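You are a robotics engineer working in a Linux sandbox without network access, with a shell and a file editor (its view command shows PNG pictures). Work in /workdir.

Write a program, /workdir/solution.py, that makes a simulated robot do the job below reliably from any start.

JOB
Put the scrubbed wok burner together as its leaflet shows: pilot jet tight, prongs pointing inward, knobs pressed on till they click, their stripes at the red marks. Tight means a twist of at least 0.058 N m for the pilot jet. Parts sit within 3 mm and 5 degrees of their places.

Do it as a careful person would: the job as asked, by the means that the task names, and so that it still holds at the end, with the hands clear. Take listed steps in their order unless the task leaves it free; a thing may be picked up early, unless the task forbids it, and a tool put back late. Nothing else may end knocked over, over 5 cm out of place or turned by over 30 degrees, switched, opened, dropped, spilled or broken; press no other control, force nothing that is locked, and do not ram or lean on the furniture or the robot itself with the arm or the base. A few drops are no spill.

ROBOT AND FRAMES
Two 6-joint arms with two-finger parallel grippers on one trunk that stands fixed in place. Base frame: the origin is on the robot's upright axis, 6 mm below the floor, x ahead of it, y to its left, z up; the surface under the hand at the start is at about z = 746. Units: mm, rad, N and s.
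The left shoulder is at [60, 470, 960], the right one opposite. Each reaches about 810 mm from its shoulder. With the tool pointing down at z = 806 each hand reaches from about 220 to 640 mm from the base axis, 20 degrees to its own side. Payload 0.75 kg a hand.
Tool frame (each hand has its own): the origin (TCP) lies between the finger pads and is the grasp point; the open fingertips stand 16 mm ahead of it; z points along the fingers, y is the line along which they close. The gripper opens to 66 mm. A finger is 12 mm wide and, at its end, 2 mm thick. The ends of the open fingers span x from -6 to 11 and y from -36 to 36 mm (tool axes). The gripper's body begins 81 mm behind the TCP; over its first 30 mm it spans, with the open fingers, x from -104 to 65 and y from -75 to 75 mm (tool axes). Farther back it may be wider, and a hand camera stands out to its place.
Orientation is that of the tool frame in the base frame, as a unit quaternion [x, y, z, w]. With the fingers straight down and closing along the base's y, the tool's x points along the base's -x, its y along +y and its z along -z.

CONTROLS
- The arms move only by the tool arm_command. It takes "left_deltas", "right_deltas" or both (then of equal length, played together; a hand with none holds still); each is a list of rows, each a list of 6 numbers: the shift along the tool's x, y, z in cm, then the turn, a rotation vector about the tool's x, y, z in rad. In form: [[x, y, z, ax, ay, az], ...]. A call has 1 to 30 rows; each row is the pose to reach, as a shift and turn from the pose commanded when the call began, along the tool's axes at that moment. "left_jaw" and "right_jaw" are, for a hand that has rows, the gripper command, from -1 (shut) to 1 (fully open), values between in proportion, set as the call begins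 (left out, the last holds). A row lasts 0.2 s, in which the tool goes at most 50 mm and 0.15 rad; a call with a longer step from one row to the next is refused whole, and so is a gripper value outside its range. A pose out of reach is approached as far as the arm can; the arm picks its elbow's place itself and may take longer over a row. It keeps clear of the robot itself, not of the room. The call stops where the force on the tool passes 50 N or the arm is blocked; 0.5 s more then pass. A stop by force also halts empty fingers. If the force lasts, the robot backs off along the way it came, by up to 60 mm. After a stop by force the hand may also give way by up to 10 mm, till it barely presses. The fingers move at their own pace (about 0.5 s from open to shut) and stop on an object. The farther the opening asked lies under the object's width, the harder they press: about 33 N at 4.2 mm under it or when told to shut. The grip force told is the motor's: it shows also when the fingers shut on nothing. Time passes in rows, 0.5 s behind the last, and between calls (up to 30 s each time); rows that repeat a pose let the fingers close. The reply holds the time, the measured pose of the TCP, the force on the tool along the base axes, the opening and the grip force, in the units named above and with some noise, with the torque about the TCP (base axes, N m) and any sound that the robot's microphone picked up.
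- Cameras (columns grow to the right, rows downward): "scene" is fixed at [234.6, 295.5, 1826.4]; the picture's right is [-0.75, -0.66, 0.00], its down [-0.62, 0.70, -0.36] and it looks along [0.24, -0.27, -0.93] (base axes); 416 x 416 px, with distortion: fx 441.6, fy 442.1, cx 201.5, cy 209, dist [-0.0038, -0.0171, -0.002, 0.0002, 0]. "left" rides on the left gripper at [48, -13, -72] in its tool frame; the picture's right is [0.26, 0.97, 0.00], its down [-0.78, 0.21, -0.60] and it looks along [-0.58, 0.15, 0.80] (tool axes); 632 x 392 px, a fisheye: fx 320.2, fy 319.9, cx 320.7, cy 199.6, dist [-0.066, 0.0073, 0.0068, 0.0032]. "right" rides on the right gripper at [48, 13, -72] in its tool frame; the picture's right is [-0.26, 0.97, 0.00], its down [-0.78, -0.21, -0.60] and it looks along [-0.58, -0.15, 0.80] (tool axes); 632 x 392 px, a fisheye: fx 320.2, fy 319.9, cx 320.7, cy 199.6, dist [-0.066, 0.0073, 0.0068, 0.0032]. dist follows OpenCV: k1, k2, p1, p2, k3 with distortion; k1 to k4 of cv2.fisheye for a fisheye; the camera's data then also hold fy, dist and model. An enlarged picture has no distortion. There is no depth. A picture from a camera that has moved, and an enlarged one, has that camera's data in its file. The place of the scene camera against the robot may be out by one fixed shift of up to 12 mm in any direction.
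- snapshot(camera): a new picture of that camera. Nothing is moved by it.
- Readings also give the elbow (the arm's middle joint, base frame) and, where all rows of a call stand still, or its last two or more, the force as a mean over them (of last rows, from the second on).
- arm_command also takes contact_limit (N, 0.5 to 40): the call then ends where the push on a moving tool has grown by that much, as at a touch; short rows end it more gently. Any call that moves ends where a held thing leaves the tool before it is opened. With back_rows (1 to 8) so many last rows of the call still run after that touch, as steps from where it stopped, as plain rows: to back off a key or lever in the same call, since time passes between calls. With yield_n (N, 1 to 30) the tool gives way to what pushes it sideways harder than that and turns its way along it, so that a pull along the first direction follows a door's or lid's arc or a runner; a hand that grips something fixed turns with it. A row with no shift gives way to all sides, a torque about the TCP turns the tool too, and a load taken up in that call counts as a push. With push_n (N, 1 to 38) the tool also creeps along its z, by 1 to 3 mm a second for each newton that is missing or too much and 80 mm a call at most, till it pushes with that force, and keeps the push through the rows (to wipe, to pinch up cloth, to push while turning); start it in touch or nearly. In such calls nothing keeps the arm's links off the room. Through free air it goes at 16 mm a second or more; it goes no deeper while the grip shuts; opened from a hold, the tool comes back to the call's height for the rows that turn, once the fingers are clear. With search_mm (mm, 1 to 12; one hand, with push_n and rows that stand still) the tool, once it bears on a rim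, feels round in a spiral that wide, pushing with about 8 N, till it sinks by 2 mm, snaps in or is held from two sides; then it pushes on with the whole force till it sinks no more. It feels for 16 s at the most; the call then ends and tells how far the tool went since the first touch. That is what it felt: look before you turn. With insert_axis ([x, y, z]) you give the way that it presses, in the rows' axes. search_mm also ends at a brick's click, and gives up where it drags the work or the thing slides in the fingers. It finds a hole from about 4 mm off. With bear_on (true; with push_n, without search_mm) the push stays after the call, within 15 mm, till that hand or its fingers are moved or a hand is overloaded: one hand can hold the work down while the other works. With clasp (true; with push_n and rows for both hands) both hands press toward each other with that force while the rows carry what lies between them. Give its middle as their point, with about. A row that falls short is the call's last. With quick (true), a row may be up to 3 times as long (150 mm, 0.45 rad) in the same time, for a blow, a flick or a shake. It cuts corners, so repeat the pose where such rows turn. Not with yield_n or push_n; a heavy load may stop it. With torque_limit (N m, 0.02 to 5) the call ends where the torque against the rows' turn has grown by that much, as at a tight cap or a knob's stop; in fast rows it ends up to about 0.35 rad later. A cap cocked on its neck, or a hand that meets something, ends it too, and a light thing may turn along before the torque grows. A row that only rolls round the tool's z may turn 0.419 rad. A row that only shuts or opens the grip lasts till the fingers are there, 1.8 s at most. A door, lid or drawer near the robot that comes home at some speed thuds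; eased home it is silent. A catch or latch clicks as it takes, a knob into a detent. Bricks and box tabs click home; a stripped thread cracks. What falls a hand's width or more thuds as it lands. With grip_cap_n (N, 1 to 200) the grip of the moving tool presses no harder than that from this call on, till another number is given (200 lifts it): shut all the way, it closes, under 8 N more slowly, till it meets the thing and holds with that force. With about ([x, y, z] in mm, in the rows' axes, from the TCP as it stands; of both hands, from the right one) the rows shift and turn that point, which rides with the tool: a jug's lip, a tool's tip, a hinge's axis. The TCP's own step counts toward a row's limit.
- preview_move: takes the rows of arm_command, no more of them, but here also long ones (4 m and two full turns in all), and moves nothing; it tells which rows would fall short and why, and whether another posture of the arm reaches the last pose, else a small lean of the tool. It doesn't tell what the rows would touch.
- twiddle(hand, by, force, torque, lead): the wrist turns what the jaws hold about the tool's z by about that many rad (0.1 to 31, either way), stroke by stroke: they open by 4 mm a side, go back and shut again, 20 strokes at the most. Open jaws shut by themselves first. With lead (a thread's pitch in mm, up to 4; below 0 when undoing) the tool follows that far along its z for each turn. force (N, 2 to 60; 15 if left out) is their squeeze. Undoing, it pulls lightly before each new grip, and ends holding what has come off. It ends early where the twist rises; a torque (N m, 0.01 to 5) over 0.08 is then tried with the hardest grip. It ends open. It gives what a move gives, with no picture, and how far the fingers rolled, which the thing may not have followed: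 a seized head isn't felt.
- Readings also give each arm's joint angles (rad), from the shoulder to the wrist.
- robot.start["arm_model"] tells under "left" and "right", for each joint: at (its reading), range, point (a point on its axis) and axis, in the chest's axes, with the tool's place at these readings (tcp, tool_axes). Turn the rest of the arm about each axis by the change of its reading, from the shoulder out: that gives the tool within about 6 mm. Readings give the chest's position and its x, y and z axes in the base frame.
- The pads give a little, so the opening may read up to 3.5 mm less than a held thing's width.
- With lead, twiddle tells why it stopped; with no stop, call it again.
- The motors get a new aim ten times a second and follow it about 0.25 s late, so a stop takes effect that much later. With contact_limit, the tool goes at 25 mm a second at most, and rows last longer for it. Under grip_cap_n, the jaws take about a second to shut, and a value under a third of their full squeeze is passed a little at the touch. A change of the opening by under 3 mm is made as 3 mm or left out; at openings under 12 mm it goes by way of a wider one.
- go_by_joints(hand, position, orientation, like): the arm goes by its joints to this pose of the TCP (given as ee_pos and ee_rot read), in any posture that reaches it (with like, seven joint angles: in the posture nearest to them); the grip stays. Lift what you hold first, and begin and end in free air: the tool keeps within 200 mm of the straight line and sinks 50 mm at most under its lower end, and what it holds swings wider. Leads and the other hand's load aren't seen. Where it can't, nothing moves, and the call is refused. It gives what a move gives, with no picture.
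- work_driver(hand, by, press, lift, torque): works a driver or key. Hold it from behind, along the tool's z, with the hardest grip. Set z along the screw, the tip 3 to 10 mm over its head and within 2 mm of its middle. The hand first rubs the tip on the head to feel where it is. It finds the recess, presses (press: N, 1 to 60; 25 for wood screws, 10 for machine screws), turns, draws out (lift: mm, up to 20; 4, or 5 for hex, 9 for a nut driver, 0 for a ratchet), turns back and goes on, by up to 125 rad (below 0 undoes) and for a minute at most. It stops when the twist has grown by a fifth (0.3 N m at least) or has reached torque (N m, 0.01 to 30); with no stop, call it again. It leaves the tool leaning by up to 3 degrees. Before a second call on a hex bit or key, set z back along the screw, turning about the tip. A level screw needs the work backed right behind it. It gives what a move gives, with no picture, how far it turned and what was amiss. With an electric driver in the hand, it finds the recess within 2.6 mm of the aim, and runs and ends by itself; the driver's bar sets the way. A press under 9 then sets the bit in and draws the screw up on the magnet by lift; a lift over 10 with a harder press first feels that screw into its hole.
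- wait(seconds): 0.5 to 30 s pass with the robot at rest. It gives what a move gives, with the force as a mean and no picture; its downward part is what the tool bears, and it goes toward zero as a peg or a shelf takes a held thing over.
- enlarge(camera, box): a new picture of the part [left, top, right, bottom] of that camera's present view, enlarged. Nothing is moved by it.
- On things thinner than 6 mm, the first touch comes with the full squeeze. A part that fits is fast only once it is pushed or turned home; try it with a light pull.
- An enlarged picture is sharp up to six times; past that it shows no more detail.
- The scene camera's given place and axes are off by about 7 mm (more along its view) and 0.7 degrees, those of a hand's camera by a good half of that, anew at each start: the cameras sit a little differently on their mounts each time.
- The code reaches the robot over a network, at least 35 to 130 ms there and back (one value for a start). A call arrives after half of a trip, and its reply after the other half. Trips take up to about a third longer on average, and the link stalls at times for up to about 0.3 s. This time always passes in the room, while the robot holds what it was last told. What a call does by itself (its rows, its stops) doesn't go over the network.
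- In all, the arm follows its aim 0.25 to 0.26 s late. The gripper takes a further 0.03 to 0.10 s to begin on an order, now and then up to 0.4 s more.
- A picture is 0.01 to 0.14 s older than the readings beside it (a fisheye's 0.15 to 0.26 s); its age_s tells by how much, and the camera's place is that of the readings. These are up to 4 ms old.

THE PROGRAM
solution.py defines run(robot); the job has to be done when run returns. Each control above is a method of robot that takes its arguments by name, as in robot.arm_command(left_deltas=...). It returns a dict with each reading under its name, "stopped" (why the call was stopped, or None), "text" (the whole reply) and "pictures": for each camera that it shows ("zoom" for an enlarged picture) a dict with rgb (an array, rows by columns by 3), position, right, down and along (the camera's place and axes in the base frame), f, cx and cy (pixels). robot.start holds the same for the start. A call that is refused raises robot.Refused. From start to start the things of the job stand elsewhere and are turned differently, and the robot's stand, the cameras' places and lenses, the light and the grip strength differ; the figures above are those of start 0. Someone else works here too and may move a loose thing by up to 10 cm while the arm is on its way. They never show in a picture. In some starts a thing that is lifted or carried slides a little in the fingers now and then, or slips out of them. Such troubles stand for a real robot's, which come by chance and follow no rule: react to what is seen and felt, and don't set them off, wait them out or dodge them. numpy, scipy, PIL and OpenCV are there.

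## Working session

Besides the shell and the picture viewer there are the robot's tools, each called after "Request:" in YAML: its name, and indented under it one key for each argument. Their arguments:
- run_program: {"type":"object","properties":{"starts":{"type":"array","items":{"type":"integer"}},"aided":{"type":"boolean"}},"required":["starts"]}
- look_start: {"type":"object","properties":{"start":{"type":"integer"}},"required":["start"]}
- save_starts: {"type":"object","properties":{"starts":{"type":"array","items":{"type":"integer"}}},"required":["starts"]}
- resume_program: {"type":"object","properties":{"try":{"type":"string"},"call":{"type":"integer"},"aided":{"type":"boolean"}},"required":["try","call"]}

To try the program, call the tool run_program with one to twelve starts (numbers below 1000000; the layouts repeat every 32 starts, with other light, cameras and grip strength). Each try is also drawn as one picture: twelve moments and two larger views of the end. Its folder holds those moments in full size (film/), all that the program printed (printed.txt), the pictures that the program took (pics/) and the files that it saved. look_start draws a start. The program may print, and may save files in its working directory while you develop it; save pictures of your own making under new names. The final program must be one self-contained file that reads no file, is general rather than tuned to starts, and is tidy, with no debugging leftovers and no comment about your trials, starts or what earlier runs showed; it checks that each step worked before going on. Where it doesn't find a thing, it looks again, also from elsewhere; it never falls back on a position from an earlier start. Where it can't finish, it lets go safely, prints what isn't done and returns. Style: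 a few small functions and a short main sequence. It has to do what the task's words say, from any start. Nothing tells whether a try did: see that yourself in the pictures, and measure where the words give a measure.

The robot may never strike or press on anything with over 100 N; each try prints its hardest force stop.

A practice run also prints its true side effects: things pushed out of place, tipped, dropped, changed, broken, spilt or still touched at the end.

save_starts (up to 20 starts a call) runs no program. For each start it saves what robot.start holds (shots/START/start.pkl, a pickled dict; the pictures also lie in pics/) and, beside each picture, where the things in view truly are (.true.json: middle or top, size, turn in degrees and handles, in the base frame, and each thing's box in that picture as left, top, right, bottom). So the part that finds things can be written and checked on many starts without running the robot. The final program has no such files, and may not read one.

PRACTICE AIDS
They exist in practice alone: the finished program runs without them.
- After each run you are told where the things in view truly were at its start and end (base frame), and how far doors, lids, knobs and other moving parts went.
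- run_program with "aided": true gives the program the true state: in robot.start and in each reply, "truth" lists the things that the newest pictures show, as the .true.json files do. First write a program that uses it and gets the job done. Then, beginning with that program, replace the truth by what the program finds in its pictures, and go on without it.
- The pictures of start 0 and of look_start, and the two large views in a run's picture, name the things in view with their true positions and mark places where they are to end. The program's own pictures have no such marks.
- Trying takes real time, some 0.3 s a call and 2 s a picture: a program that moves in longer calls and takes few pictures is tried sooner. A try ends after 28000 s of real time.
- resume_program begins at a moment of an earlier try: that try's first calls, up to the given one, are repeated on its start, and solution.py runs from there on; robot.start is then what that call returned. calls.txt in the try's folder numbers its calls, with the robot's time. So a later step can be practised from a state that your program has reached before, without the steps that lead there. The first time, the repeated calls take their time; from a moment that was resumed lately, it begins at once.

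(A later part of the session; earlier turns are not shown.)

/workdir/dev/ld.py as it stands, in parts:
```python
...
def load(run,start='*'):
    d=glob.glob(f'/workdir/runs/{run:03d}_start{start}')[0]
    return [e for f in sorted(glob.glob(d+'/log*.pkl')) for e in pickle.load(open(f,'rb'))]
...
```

```bash
cd /workdir && cat src/dbg.py src/x7.py src/x8.py src/x9.py; cat dev/ed.py dev/lg.sh dev/sn.py dev/util.py
```

```text
import pickle,time as _t,traceback,os
np.set_printoptions(suppress=True,linewidth=220,precision=1)
_L=open('log.txt','w');_N=[0,0];_T0=_t.time();_B=[];_truth={};_TT={}
def say(*a): print('[%d]'%_N[0],*a,file=_L,flush=True)
class _R:
    def __init__(s,r): s.r=r;s.start=r.start;s.Refused=r.Refused
    def __getattr__(s,n):
        def f(**k):
            t=_t.time();x=getattr(s.r,n)(**k);_N[0]+=1;_TT[n]=_TT.get(n,0)+_t.time()-t
            if n in('snapshot','enlarge'):
                if x.get('truth'): _truth['t']=x['truth']
            else:
                ex=[l for l in x['text'].split('\n') if not l.startswith(('time','left','right','chest','truth','stops so'))]
                if ex or x['stopped']: say('!!',x['stopped'],ex)
            return x
        return f
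def _draw(pic,things,others):
    I=(255*(pic.rgb/255.)**.7).astype('u1')
    for th,ot in zip(things,others):
        o=Outline(pic,[th],ot)
        if not len(o.points): continue
        pl,st=o.peaks(o.points,3);now=pic.project(o.points)
        good=(st*np.exp(-(pl-(now*o.normal).sum(1)[:,None])**2/4.5)).max(1)
        for p,g in zip(now,good): cv2.circle(I,tuple(int(v) for v in p*16),10,(0,255,0) if g>.4 else (255,0,255),-1,cv2.LINE_AA,4)
    cv2.putText(I,str(_N[0]),(4,20),0,.7,(255,255,0),2);cv2.imwrite('o%04d.jpg'%_N[0],I[...,::-1])
def _tw(T): return twist_of(T)*[1,1,1,57.3,57.3,57.3]
_KINDS={id(k.shape):k for k in (JET,INNER,CROWN,RING,FLAME,GUARD,PRONG,KNOB)}
def _tr(kind,T):
    if 'W' not in _truth: return ''
    c=[(apply(_truth['W'],t['centre'])-apply(T,kind.shape.middle),t['tilt']) for t in _truth.get('t',[]) if t['name']==kind.name]
    return 'truth%s t%d'%min(c,key=lambda x:norm(x[0])) if c else ''
_track=track
def track(picture,shape,T,spread,others,doubt):
    r=_track(picture,shape,T,spread,others,doubt);k=_KINDS[id(shape)];m=apply(T,shape.middle)
    say('  track',k.name,'%.2f'%r[0],'moved',_tw(about(-m,r[1]@inv(T))),'sd',np.sqrt(np.diag(r[2]))*[1,1,1,57,57,57],'at',r[1][:3,3],'t%.1f'%np.degrees(np.arccos(min(1,r[1][2,2]))),_tr(k,r[1]))
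    _draw(picture,[(shape,r[1]),(BODY,ORIGIN)],[others,[(shape,r[1]),*others[1:]]])
    nm=lambda L:[(_KINDS[id(s)].name,P) for s,P in L if id(s) in _KINDS]
    pickle.dump(dict(png=cv2.imencode('.png',picture.rgb)[1],pose=picture.pose,focus=picture.focus,centre=picture.centre,fisheye=picture.fisheye,masks=[P for _,P in picture.masks],op=[a.opening for a in _B[0].arms],kind=k.name,T=T,spread=spread,others=nm(others),doubt=doubt,result=r),open('t%04d.pkl'%_N[0],'wb'))
    return r
_fit=fit
def fit(pictures,things,*a,**k):
    r=_fit(pictures,things,*a,**k)
    if things[0][0] is BODY and len(a)==4: say('  lock %.2f'%r[1],_tw(about(-a[1],r[0])),'sd',np.sqrt(np.diag(r[2]))[:3])
    return r
_search=search
def search(picture,kind,ray,terrain,others):
    r=_search(picture,kind,ray,terrain,others)
    if r[1] is None: say('  search',kind.name,'none');return r
    say('  search',kind.name,'%.2f'%r[0],r[1][:3,3],'t%.0f'%np.degrees(np.arccos(min(1,r[1][2,2]))),_tr(kind,r[1]));_draw(picture,[(kind.shape,r[1])],[others]);return r
def _wrap(owner,name,before=None,after=None):
    f=owner[name] if isinstance(owner,dict) else getattr(owner,name)
    def g(*a,**k):
        if before: say(name,*before(*a,**k))
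        n=_N[0];r=f(*a,**k)
        if after: say(' ',name,'n=%d'%(_N[0]-n),*after(r,*a,**k))
        return r
    owner.__setitem__(name,g) if isinstance(owner,dict) else setattr(owner,name,g)
def _mv(b,m,*a):
    return (m.part.kind.name,m.arm.name,'slant %.0f'%np.degrees(np.arccos(-m.hold[2,2])),'up' if m.hold[2,0]>0 else 'down','w',m.grip['width'],'op',m.arm.opening,'cost %.1f'%m.cost,'last' if m.last else 'stand',m.goal[:3,3],'time',m.arm.reply['time'],'real %.0f'%(_t.time()-_T0))
_wrap(globals(),'pick',_mv);_wrap(globals(),'place',_mv)
_wrap(Arm,'lower',None,lambda r,s,goal,point=Arm.PAD,*a,**k:(r,'F %.1f/%.1f'%(s.support,s.idle),apply(s.pose(),point)-apply(goal,point),_tw(s.pose()@inv(goal))[3:],'q',np.array2string(s.angles,precision=2)))
_wrap(Arm,'feel',None,lambda r,s,floor,point,*a,**k:(r,'F %.1f'%(s.support-s.idle),apply(s.pose(),point)))
_wrap(Arm,'jaws',None,lambda r,s,o,**k:(o,s.opening,s.reply[s.name+'_grasp_force']))
def _cal(r,b,s):
    d=np.array([_tw(A@s.pose(q)@s.mount@B) for q,A,B,_ in s.sightings]);return (s.name,len(d),'rms',np.array2string(np.sqrt((d*d).mean(0)),precision=2),s.errors[:6]*57.3,s.errors[6:12],s.errors[12:]*57.3,'mount',s.mount[:3,3])
_wrap(Bench,'calibrate',None,_cal)
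_send=Arm.send;_S=[]
def _snd(s,aims,*a,**k):
    try: _send(s,aims,*a,**k)
    finally: _S.append(dict(n=_N[0],arm=s.name,aim=s.aim,q=s.angles,way=s.way,pose=s.pose(),F=s.reply[s.name+'_wrist_force'],M=s.reply[s.name+'_ft_torque'],op=s.opening,g=s.reply[s.name+'_grasp_force'],by=[f.name for f in traceback.extract_stack()[-6:-1]]))
Arm.send=_snd
_mi=Mishap.__init__
def _minit(s,*a): say('MISHAP',*a);_mi(s,*a)
Mishap.__init__=_minit
_bi=Bench.__init__
def _binit(s,r): _B.append(s);_bi(s,r)
Bench.__init__=_binit
def keep(b):
    pickle.dump(dict(W=_truth.get('W'),scene=(b.scene.mount,b.scene.lens),arms=[{k:v for k,v in a.__dict__.items() if k not in('robot','hands','lens','reply')} for a in b.arms],parts=[(p.pose,p.spread,p.seat) for p in b.parts],n=_N[0]) if 0 else
      dict(W=_truth.get('W'),scene=b.scene.mount,arms=[{k:v for k,v in a.__dict__.items() if k not in('robot','hands','lens')} for a in b.arms],parts=[(p.pose,p.spread,p.seat) for p in b.parts],n=_N[0]),open('k%04d.pkl'%_N[0],'wb'));say('KEPT')
def restore(robot,run,n):
    import glob
    d=glob.glob('/workdir/runs/%s*'%run)[0];k=pickle.load(open(d+'/k%04d.pkl'%n,'rb'));robot.start=pickle.load(open(d+'/start.pkl','rb'));pickle.dump(robot.start,open('start.pkl','wb'))
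    b=Bench(robot);b.scene.mount=k['scene'];_N[0]=n
    if k['W'] is not None: _truth['W']=k['W']
    for a,x in zip(b.arms,k['arms']): a.__dict__.update(x)
    for p,x in zip(b.parts,k['parts']): p.pose,p.spread,p.seat=x
    return b
def run(robot):
    t=[t for t in robot.start.get('truth',[]) if 'body' in t['name']]
    if t: t=t[0];_truth['W']=inv(shift(*t['centre'][:2],t['foot_top_z'][0]+45)@turn('z',(t['yaw']+90)*DEG)@shift(17.5))
    pickle.dump(robot.start,open('start.pkl','wb'))
    try: main(_R(robot))
    finally: pickle.dump(_S,open('sends.pkl','wb'));print('real %.0f s'%(_t.time()-_T0),{k:round(v) for k,v in _TT.items()})
def main(robot):
    b=restore(robot,'022_start1',68);kind,seat=STEPS[0];part=b.parts[-1]
    for _ in range(3):
        move=plan(b,part,seat);b.watch(move.arm,part);b.observe(move.arm,part);move=plan(b,part,seat);pick(b,move)
        if move.last: break
        place(b,move)
    arm=move.arm
    b.travel(arm,hover(b,move.goal@move.hold,arm.opening,part,move.hold),part);part.pose=arm.pose()@inv(move.hold);keep(b)
    insert(b,move);keep(b)
    b.watch(move.other,part);b.observe(move.other,part);keep(b)
def strokes(bench, part, seat):
    terrain, found = Terrain(bench.things(part)), []
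    for arm, grip in product(bench.arms, grips((0, 0, 22), 0, 10, 14, 30, 55)):
        tools = seat @ spins(24)[::-1] @ grip["pose"]
        cost = strain(arm.solve(tools)) + terrain.crowding(tools, 30) + 3 * np.arccos(-tools[0, 2, 2]) ** 2
        found += [(np.roll(cost, -k)[:9].max(), arm, np.roll(tools, -k, 0)[:9]) for k in range(24)]
    return min(found, key=lambda f: f[0])

def main(robot):
    b=restore(robot,'028_start1',255);kind,seat=STEPS[0];part=b.parts[-1];arm,other=b.arms
    P=other.shoulder@forward(other.aim)
    for x in (185,190,195,200,210,220):
        rows=[twist_of(inv(P)@shift(x,-150,z)@turn('y',np.pi))*np.repeat([.1,1],3) for z in (950,800)]
        say(x,robot.preview_move(right_deltas=np.array(rows).tolist())['text'][60:110])
    cost,arm,tools=strokes(b,part,seat);n=arm.name
    foot=apply(inv(tools[0])@seat,[0,0,22])
    def tq():
        r=arm.reply;M=np.array(r[n+'_ft_torque']);robot.snapshot(camera=other.name)
        say('  F',r[n+'_wrist_force'],'Mz %.3f roll %.3f'%(M[2],M@forward(arm.angles)[:3,2]),'op',arm.opening,r[n+'_grasp_force'],apply(arm.pose(),foot),'lag6 %.0f'%(1000*(arm.angles-arm.aim)[5]),[t['yaw'] for t in _truth['t'] if 'jet' in t['name']])
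    Q=arm.solve(tools)
    for cap in (8,8,12,16,22,200,200):
        arm.jaws(0,grip_cap_n=cap);tq()
        for k in (1,3,5,7): arm.follow(*Q[k:k+2],pace=45);tq()
        arm.jaws(26);tq()
        arm.follow(*Q[-2::-1],pace=45)
    say([t for t in _truth['t'] if 'jet' in t['name']])
def main(robot):
    print([ (np.round(j['range'],2).tolist()) for j in robot.start['arm_model']['right']['joints']] if 'arm_model' in robot.start and 'joints' in robot.start['arm_model']['right'] else '')
    print([l for l in robot.start['text'].split('\n') if not l.startswith(('left_','chest','truth'))])
    b=restore(robot,'025_start1',161);a=b.arms[1];a.note(robot.wait(seconds=.5))
    for d in ((0,0,-1),(0,0,-3),(2,0,-1),(0,-5,-1),(5,0,-1),(10,0,-2),(0,-20,-2)):
        print(d,robot.preview_move(right_deltas=[[*(np.array(d)@a.pose()[:3,:3]),0,0,0]])['text'][:400])
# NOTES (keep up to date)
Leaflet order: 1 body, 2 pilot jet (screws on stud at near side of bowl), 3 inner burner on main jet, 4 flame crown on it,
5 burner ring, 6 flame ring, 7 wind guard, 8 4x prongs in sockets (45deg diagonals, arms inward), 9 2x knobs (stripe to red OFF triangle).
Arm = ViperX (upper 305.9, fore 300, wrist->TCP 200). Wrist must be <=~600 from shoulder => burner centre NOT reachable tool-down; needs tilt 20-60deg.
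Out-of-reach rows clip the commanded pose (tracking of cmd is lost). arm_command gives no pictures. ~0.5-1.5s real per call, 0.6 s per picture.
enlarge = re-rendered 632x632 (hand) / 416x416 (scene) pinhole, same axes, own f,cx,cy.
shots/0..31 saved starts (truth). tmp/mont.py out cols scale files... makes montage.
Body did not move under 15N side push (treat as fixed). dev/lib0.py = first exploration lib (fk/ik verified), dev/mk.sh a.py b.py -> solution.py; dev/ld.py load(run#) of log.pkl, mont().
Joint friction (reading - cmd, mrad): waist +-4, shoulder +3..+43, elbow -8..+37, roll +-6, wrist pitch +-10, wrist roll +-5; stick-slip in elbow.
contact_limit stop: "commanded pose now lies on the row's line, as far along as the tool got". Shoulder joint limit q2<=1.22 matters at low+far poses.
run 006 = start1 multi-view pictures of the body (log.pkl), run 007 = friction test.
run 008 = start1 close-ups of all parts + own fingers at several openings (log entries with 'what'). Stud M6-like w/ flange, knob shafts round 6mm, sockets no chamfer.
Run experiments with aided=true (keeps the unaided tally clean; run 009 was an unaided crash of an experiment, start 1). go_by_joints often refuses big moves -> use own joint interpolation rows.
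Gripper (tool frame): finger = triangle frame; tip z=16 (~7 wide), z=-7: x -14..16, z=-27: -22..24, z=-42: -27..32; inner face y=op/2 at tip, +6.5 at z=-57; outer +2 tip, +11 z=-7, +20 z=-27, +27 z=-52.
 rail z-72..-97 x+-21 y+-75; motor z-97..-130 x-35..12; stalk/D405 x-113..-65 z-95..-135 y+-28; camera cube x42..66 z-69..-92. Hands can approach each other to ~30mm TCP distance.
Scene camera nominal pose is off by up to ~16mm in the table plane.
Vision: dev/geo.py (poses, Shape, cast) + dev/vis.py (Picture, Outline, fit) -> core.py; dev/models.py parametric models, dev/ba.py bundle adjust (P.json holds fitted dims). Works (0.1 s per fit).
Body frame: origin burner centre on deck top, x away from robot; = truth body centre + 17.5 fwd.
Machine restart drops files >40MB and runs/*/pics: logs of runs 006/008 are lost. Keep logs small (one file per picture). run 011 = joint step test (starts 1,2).
import os,re
os.chdir('/workdir/src')
def sub(fn,a,b,cnt=1):
    s=open(fn).read();assert a in s,(fn,a);open(fn,'w').write(s.replace(a,b,cnt))
def put(fn,name,code):
    """replace def/class `name` (first match) by code"""
    s=open(fn).read();m=re.search(r'^( *)(def|class) %s\b'%name,s,re.M);assert m,(fn,name)
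    e=re.compile(r'\n+(?= {0,%d}\S)|\n*\Z'%len(m[1])).search(s,m.end())
    code=code.strip('\n')
    open(fn,'w').write(s[:m.start()]+code+s[e.start() if code else e.end():])
#!/bin/bash
# compact log: lg.sh RUN [from] [to]
d=$(ls -d /workdir/runs/$1* | head -1)
grep -v ' lock ' $d/log.txt | awk -F'[][]' -v a=${2:-0} -v b=${3:-99999} '$2>=a && $2<=b' | sed -E 's/ sd \[[^]]*\]//; s/ +/ /g; s/\[ /[/g; s/ \]/]/g; s/ q \[.*//' | cut -c1-170
from util import *
run,a,b=sys.argv[1],int(sys.argv[2]),int(sys.argv[3])
d=glob.glob('/workdir/runs/%s*'%run)[0]
np.set_printoptions(precision=1)
for s in pickle.load(open(d+'/sends.pkl','rb')):
    if a<=s['n']<=b: print(s['n'],s['arm'][0],s['pose'][:3,3],np.array2string(s['q'][1:3],precision=3),'lag',((s['q']-s['aim'])*1000).round().astype(int),'F',s['F'],s['op'],s['g'],'/'.join(x for x in s['by'] if x not in('g','main','run','install','follow')))
import sys,pickle,glob,time
sys.path.insert(0,'/tmp');sys.path.insert(1,'/workdir/dev')
from core import *
from ld import mont
np.set_printoptions(suppress=True,linewidth=200,precision=2)
def draw(pic,outl,scale=1,gamma=.7):
    I=(255*(pic.rgb/255.)**gamma).astype('u1')
    if scale!=1: I=cv2.resize(I,None,fx=scale,fy=scale,interpolation=cv2.INTER_CUBIC)
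    for o in outl:
        if not len(o.points): continue
        pl,st=o.peaks(o.points,3);now=pic.project(o.points)
        good=(st*np.exp(-(pl-(now*o.normal).sum(1)[:,None])**2/4.5)).max(1)
        for p,g in zip(now,good): cv2.circle(I,tuple(int(v) for v in ((p+.5)*scale-.5)*16),12,(0,255,0) if g>.4 else (255,0,255),-1,cv2.LINE_AA,4)
    return I
import json
def world(s):
    t=[t for t in json.load(open(f'/workdir/shots/{s}/pics/000_scene.true.json'))['things'] if 'body' in t['name']][0]
    return inv(shift(*t['centre'][:2],t['foot_top_z'][0]+45)@turn('z',(t['yaw']+90)*DEG)@shift(17.5))
def tload(run,n):
    d=pickle.load(open(glob.glob('/workdir/runs/%s*'%run)[0]+'/t%04d.pkl'%n,'rb'))
    P=d['pose'];data=dict(rgb=cv2.imdecode(d['png'],1),position=P[:3,3],right=P[:3,0],down=P[:3,1],along=P[:3,2],f=d['focus'][0],fy=d['focus'][1],cx=d['centre'][0]+.5,cy=d['centre'][1]+.5)
    if d['fisheye'] is not None: data.update(model='fisheye',dist=d['fisheye'])
    p=Picture(data);sh=[s for o in d['op'] for s in (fingertips(round(o)),knuckles(round(o)),PALM)];p.masks=list(zip(sh,d['masks']));return p,d
def crop(p,shape,T,scale,gamma=.5,dots=True,pad=15):
    o=Outline(p,[(shape,T)]);I=draw(p,[o] if dots else [],scale,gamma);px=p.project(apply(T,shape.quads.reshape(-1,3)))
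    a,b=np.maximum(px.min(0)-pad,0).astype(int)*scale,(px.max(0)+pad).astype(int)*scale;return I[a[1]:b[1],a[0]:b[0]]
def sheet(L,fn,cols):
    H=max(i.shape[0] for i in L);W=max(i.shape[1] for i in L);L=[np.pad(i,((0,H-i.shape[0]),(0,W-i.shape[1]),(0,0))) for i in L]
    while len(L)%cols: L.append(L[0]*0)
    cv2.imwrite(fn,np.vstack([np.hstack(L[i:i+cols]) for i in range(0,len(L),cols)])[...,::-1])
```

View /workdir/start0/pics/000_scene.png

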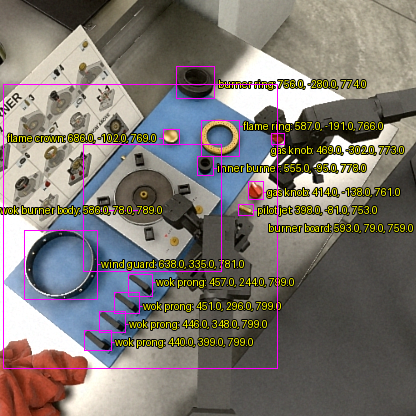

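```bash
cd /workdir && cat /tmp/p3.py; echo ----; cat /tmp/p1.py; echo ----; cat src/x6.py; ls runs; python -c "
import json
for t in json.load(open('shots/1/pics/000_scene.true.json'))['things']: print(t)
"
```

```text
from p1 import *
for s in map(int,sys.argv[1:]):
    W,P=layout(s);b=Bench.__new__(Bench);b.arms=[A('L',W),A('R',W)];b.parts=[Part(k,T) for k,T in P];o=[];t0=time.time()
    for kind,seat in STEPS:
        w=''
        for _ in range(4):
            m=min((plan(b,p,seat) for p in b.parts if p.kind is kind and p.seat is None),key=lambda m:m.cost)
            w+='%s%02d%s%s'%(m.arm.name,round(np.degrees(np.arccos(-m.hold[2,2]))),'u' if m.hold[2,0]>0 else 'd','.~=#'[m.grip['penalty']]);m.part.pose=m.goal
            if m.last: m.part.seat=seat;w+='%.0f'%m.cost;break
        o.append(w)
    print('%2d'%s,' '.join(o),'%.0fs'%(time.time()-t0),flush=True)
----
from core import *
import json,time,sys
np.set_printoptions(suppress=True,linewidth=200,precision=1)
class A:
    def __init__(s,n,W): s.name=n;s.base=W@shift(60,470 if n=='L' else -470,960)
    def solve(s,T): return backward(inv(s.base)@T)
def layout(s):
    seen={}
    for c in ['scene','left','right']:
        for th in json.load(open(f'/workdir/shots/{s}/pics/000_{c}.true.json'))['things']: seen[(th['name'],tuple(th['centre']))]=th
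    b=[t for t in seen.values() if 'body' in t['name']][0]
    W=inv(shift(*b['centre'][:2],b['foot_top_z'][0]+45)@turn('z',(b['yaw']+90)*DEG)@shift(17.5));P=[]
    for k in (JET,INNER,CROWN,RING,FLAME,GUARD,KNOB):
        for t in seen.values():
            if t['name']==k.name:
                T=shift(*t['centre'])@turn('z',(t['yaw']+90)*DEG)@turn('y',np.pi/2*(k is JET))@shift(*-k.shape.middle);P.append([k,W@T])
    return W,P+[[PRONG,T] for T in HOLDERS]
SEATS=[(JET,STUD@shift(z=10)),(INNER,shift(z=1)),(CROWN,shift(z=34)),(RING,shift(z=1)),(FLAME,shift(z=31)),(GUARD,ORIGIN)]+[(PRONG,T) for T in SOCKETS]+[(KNOB,T@shift(z=3)) for T in SHAFTS]
if __name__=='__main__':
  for s in range(32):
    W,P=layout(s);arms=[A('L',W),A('R',W)];done=[];o=[];t0=time.time()
    for kind,seat in SEATS:
        best=(np.inf,);bp=(np.inf,);bk=(np.inf,)
        for p in P:
            if p[0] is not kind or any(p is d for d in done): continue
            ter=Terrain([(k.shape,T) for k,T in P if T is not p[1]])
            for a in arms:
                c1,_=options(a,kind,p[1]@kind.alike,ter);c2,_=options(a,kind,seat@kind.alike,ter)
                f=lambda c:(c.min(),a.name,c.argmin(),p)
                best=min(best,f(c1+c2),key=lambda x:x[0]);bp=min(bp,f(c2),key=lambda x:x[0]);bk=min(bk,f(c1),key=lambda x:x[0])
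            last=p
        def d(b):
            if len(b)==1: return 'XXXX'
            g=kind.grips[b[2]];return '%s%02d%s%s%.0f'%(b[1],round(np.degrees(np.arccos(-g['pose'][2,2]))),'u' if g['pose'][2,0]>0 else 'd','.~=#'[g['penalty']],b[0])
        o.append('%-7s'%d(best) if len(best)>1 else '['+d(bk)+'>'+d(bp)+']')
        p=best[3] if len(best)>1 else last;p[1]=seat;done.append(p)
    print('%2d'%s,' '.join(o),flush=True)
  print(time.time()-t0)
----
def main(robot):
    b=restore(robot,'022_start1',68)
    for seat in (SOCKETS[0],SOCKETS[2]):
        move=min((plan(b,p,seat) for p in b.parts if p.kind is PRONG and p.seat is None),key=lambda m:m.cost)
        arm,part,kind=move.arm,move.part,PRONG
        pick(b,move)
        b.travel(arm,hover(b,move.goal@move.hold,arm.opening,part,move.hold),part)
        u=unit((seat-arm.base)[:2,3]);B=np.array([u,[-u[1],u[0]]])
        f=arm.follow
        def ff(*a,**k):
            f(*a,**k)
            if len(a)>3: p=apply(arm.pose(),inv(move.hold)[:3,3])-seat[:3,3];say('    f',B@p[:2],'z %.1f F %.1f'%(p[2],arm.support-arm.idle))
        arm.follow=ff
        for off in ((-1,0),(-2.5,0),(.5,0),(-1,1.5),(-1,-1.5),(-2,1),(-1,0)):
            def over(h): return shift(*off@B,h)@move.goal@move.hold,inv(move.hold)[:3,3]
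            say('OFF',off)
            try:
                arm.reach(over(36)[0]);gauge(b,move,blur(1,.05));arm.tare()
                arm.lower(*over(18.5),within=1.2)
                if arm.feel(11,over(0)[1],6): say('IN')
            except Mishap: pass
        arm.lower(*over(-2),within=None,push=5);let_go(b,arm);part.pose=part.seat=seat;arm.follow=f
004_start2
005_start2
006_start1
007_start1
008_start1
009_start1
010_start1
011_start1
011_start2
012_start1
013_start1
014_start24
014_start3
015_start11
015_start13
015_start17
015_start2
015_start29
015_start30
015_start9
016_start1
017_start1
018_start1
019_start1
020_start1
021_start1
022_start1
022_start5
023_start1
024_start1
025_start1
026_start1
027_start1
028_start1
029_start1
{'name': 'inner burner', 'centre': [506.0, -155.0, 777.0], 'size': [42.0, 42.0, 40.0], 'yaw': -92.0, 'tilt': 0, 'foot_top_z': [757.0, 797.0], 'box': [205, 156, 222, 176]}
{'name': 'flame crown', 'centre': [651.0, -164.0, 769.0], 'size': [42.0, 42.0, 23.0], 'yaw': 26.0, 'tilt': 0, 'foot_top_z': [757.0, 780.0], 'box': [161, 130, 177, 146]}
{'name': 'burner ring', 'centre': [656.0, -299.0, 774.0], 'size': [106.0, 106.0, 33.0], 'yaw': 84.0, 'tilt': 0, 'foot_top_z': [757.0, 790.0], 'box': [176, 81, 216, 119]}
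{'name': 'flame ring', 'centre': [512.0, -280.0, 765.0], 'size': [106.0, 106.0, 16.0], 'yaw': -92.0, 'tilt': 0, 'foot_top_z': [757.0, 773.0], 'box': [217, 114, 257, 151]}
{'name': 'wind guard', 'centre': [586.0, 264.0, 780.0], 'size': [162.0, 162.0, 46.0], 'yaw': 170.0, 'tilt': 0, 'foot_top_z': [757.0, 803.0], 'box': [47, 248, 122, 321]}
{'name': 'wok prong', 'centre': [448.0, 347.0, 798.0], 'size': [12.0, 55.0, 82.0], 'yaw': -92.0, 'tilt': 0, 'foot_top_z': [757.0, 839.0], 'box': [96, 340, 123, 360]}
{'name': 'wok prong', 'centre': [446.0, 295.0, 798.0], 'size': [12.0, 55.0, 82.0], 'yaw': -92.0, 'tilt': 0, 'foot_top_z': [757.0, 839.0], 'box': [112, 320, 137, 341]}
{'name': 'wok prong', 'centre': [445.0, 243.0, 798.0], 'size': [12.0, 55.0, 82.0], 'yaw': -92.0, 'tilt': 0, 'foot_top_z': [757.0, 839.0], 'box': [127, 300, 152, 321]}
{'name': 'wok prong', 'centre': [443.0, 191.0, 798.0], 'size': [12.0, 55.0, 82.0], 'yaw': -92.0, 'tilt': 0, 'foot_top_z': [757.0, 839.0], 'box': [141, 281, 166, 302]}
{'name': 'pilot jet', 'centre': [396.0, -173.0, 765.0], 'size': [15.0, 15.0, 40.0], 'yaw': 48.0, 'tilt': 90, 'foot_top_z': [757.0, 772.0], 'box': [245, 180, 262, 188]}
{'name': 'gas knob', 'centre': [405.0, -238.0, 772.0], 'size': [36.0, 38.0, 30.0], 'yaw': -106.0, 'tilt': 0, 'foot_top_z': [757.0, 787.0], 'box': [256, 154, 271, 171]}
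{'name': 'gas knob', 'centre': [342.0, -279.0, 760.0], 'size': [36.0, 38.0, 30.0], 'yaw': 120.0, 'tilt': 0, 'foot_top_z': [745.0, 775.0], 'box': [284, 159, 300, 174]}
{'name': 'wok burner body', 'centre': [548.0, 9.0, 789.0], 'size': [220.0, 285.0, 63.0], 'yaw': -92.0, 'tilt': 0, 'foot_top_z': [757.0, 820.0], 'box': [93, 145, 227, 277]}
{'name': 'burner board', 'centre': [555.0, 9.0, 758.0], 'size': [740.0, 340.0, 26.0], 'yaw': -92.0, 'tilt': 0, 'foot_top_z': [745.0, 771.0], 'box': [11, 77, 289, 378]}
```

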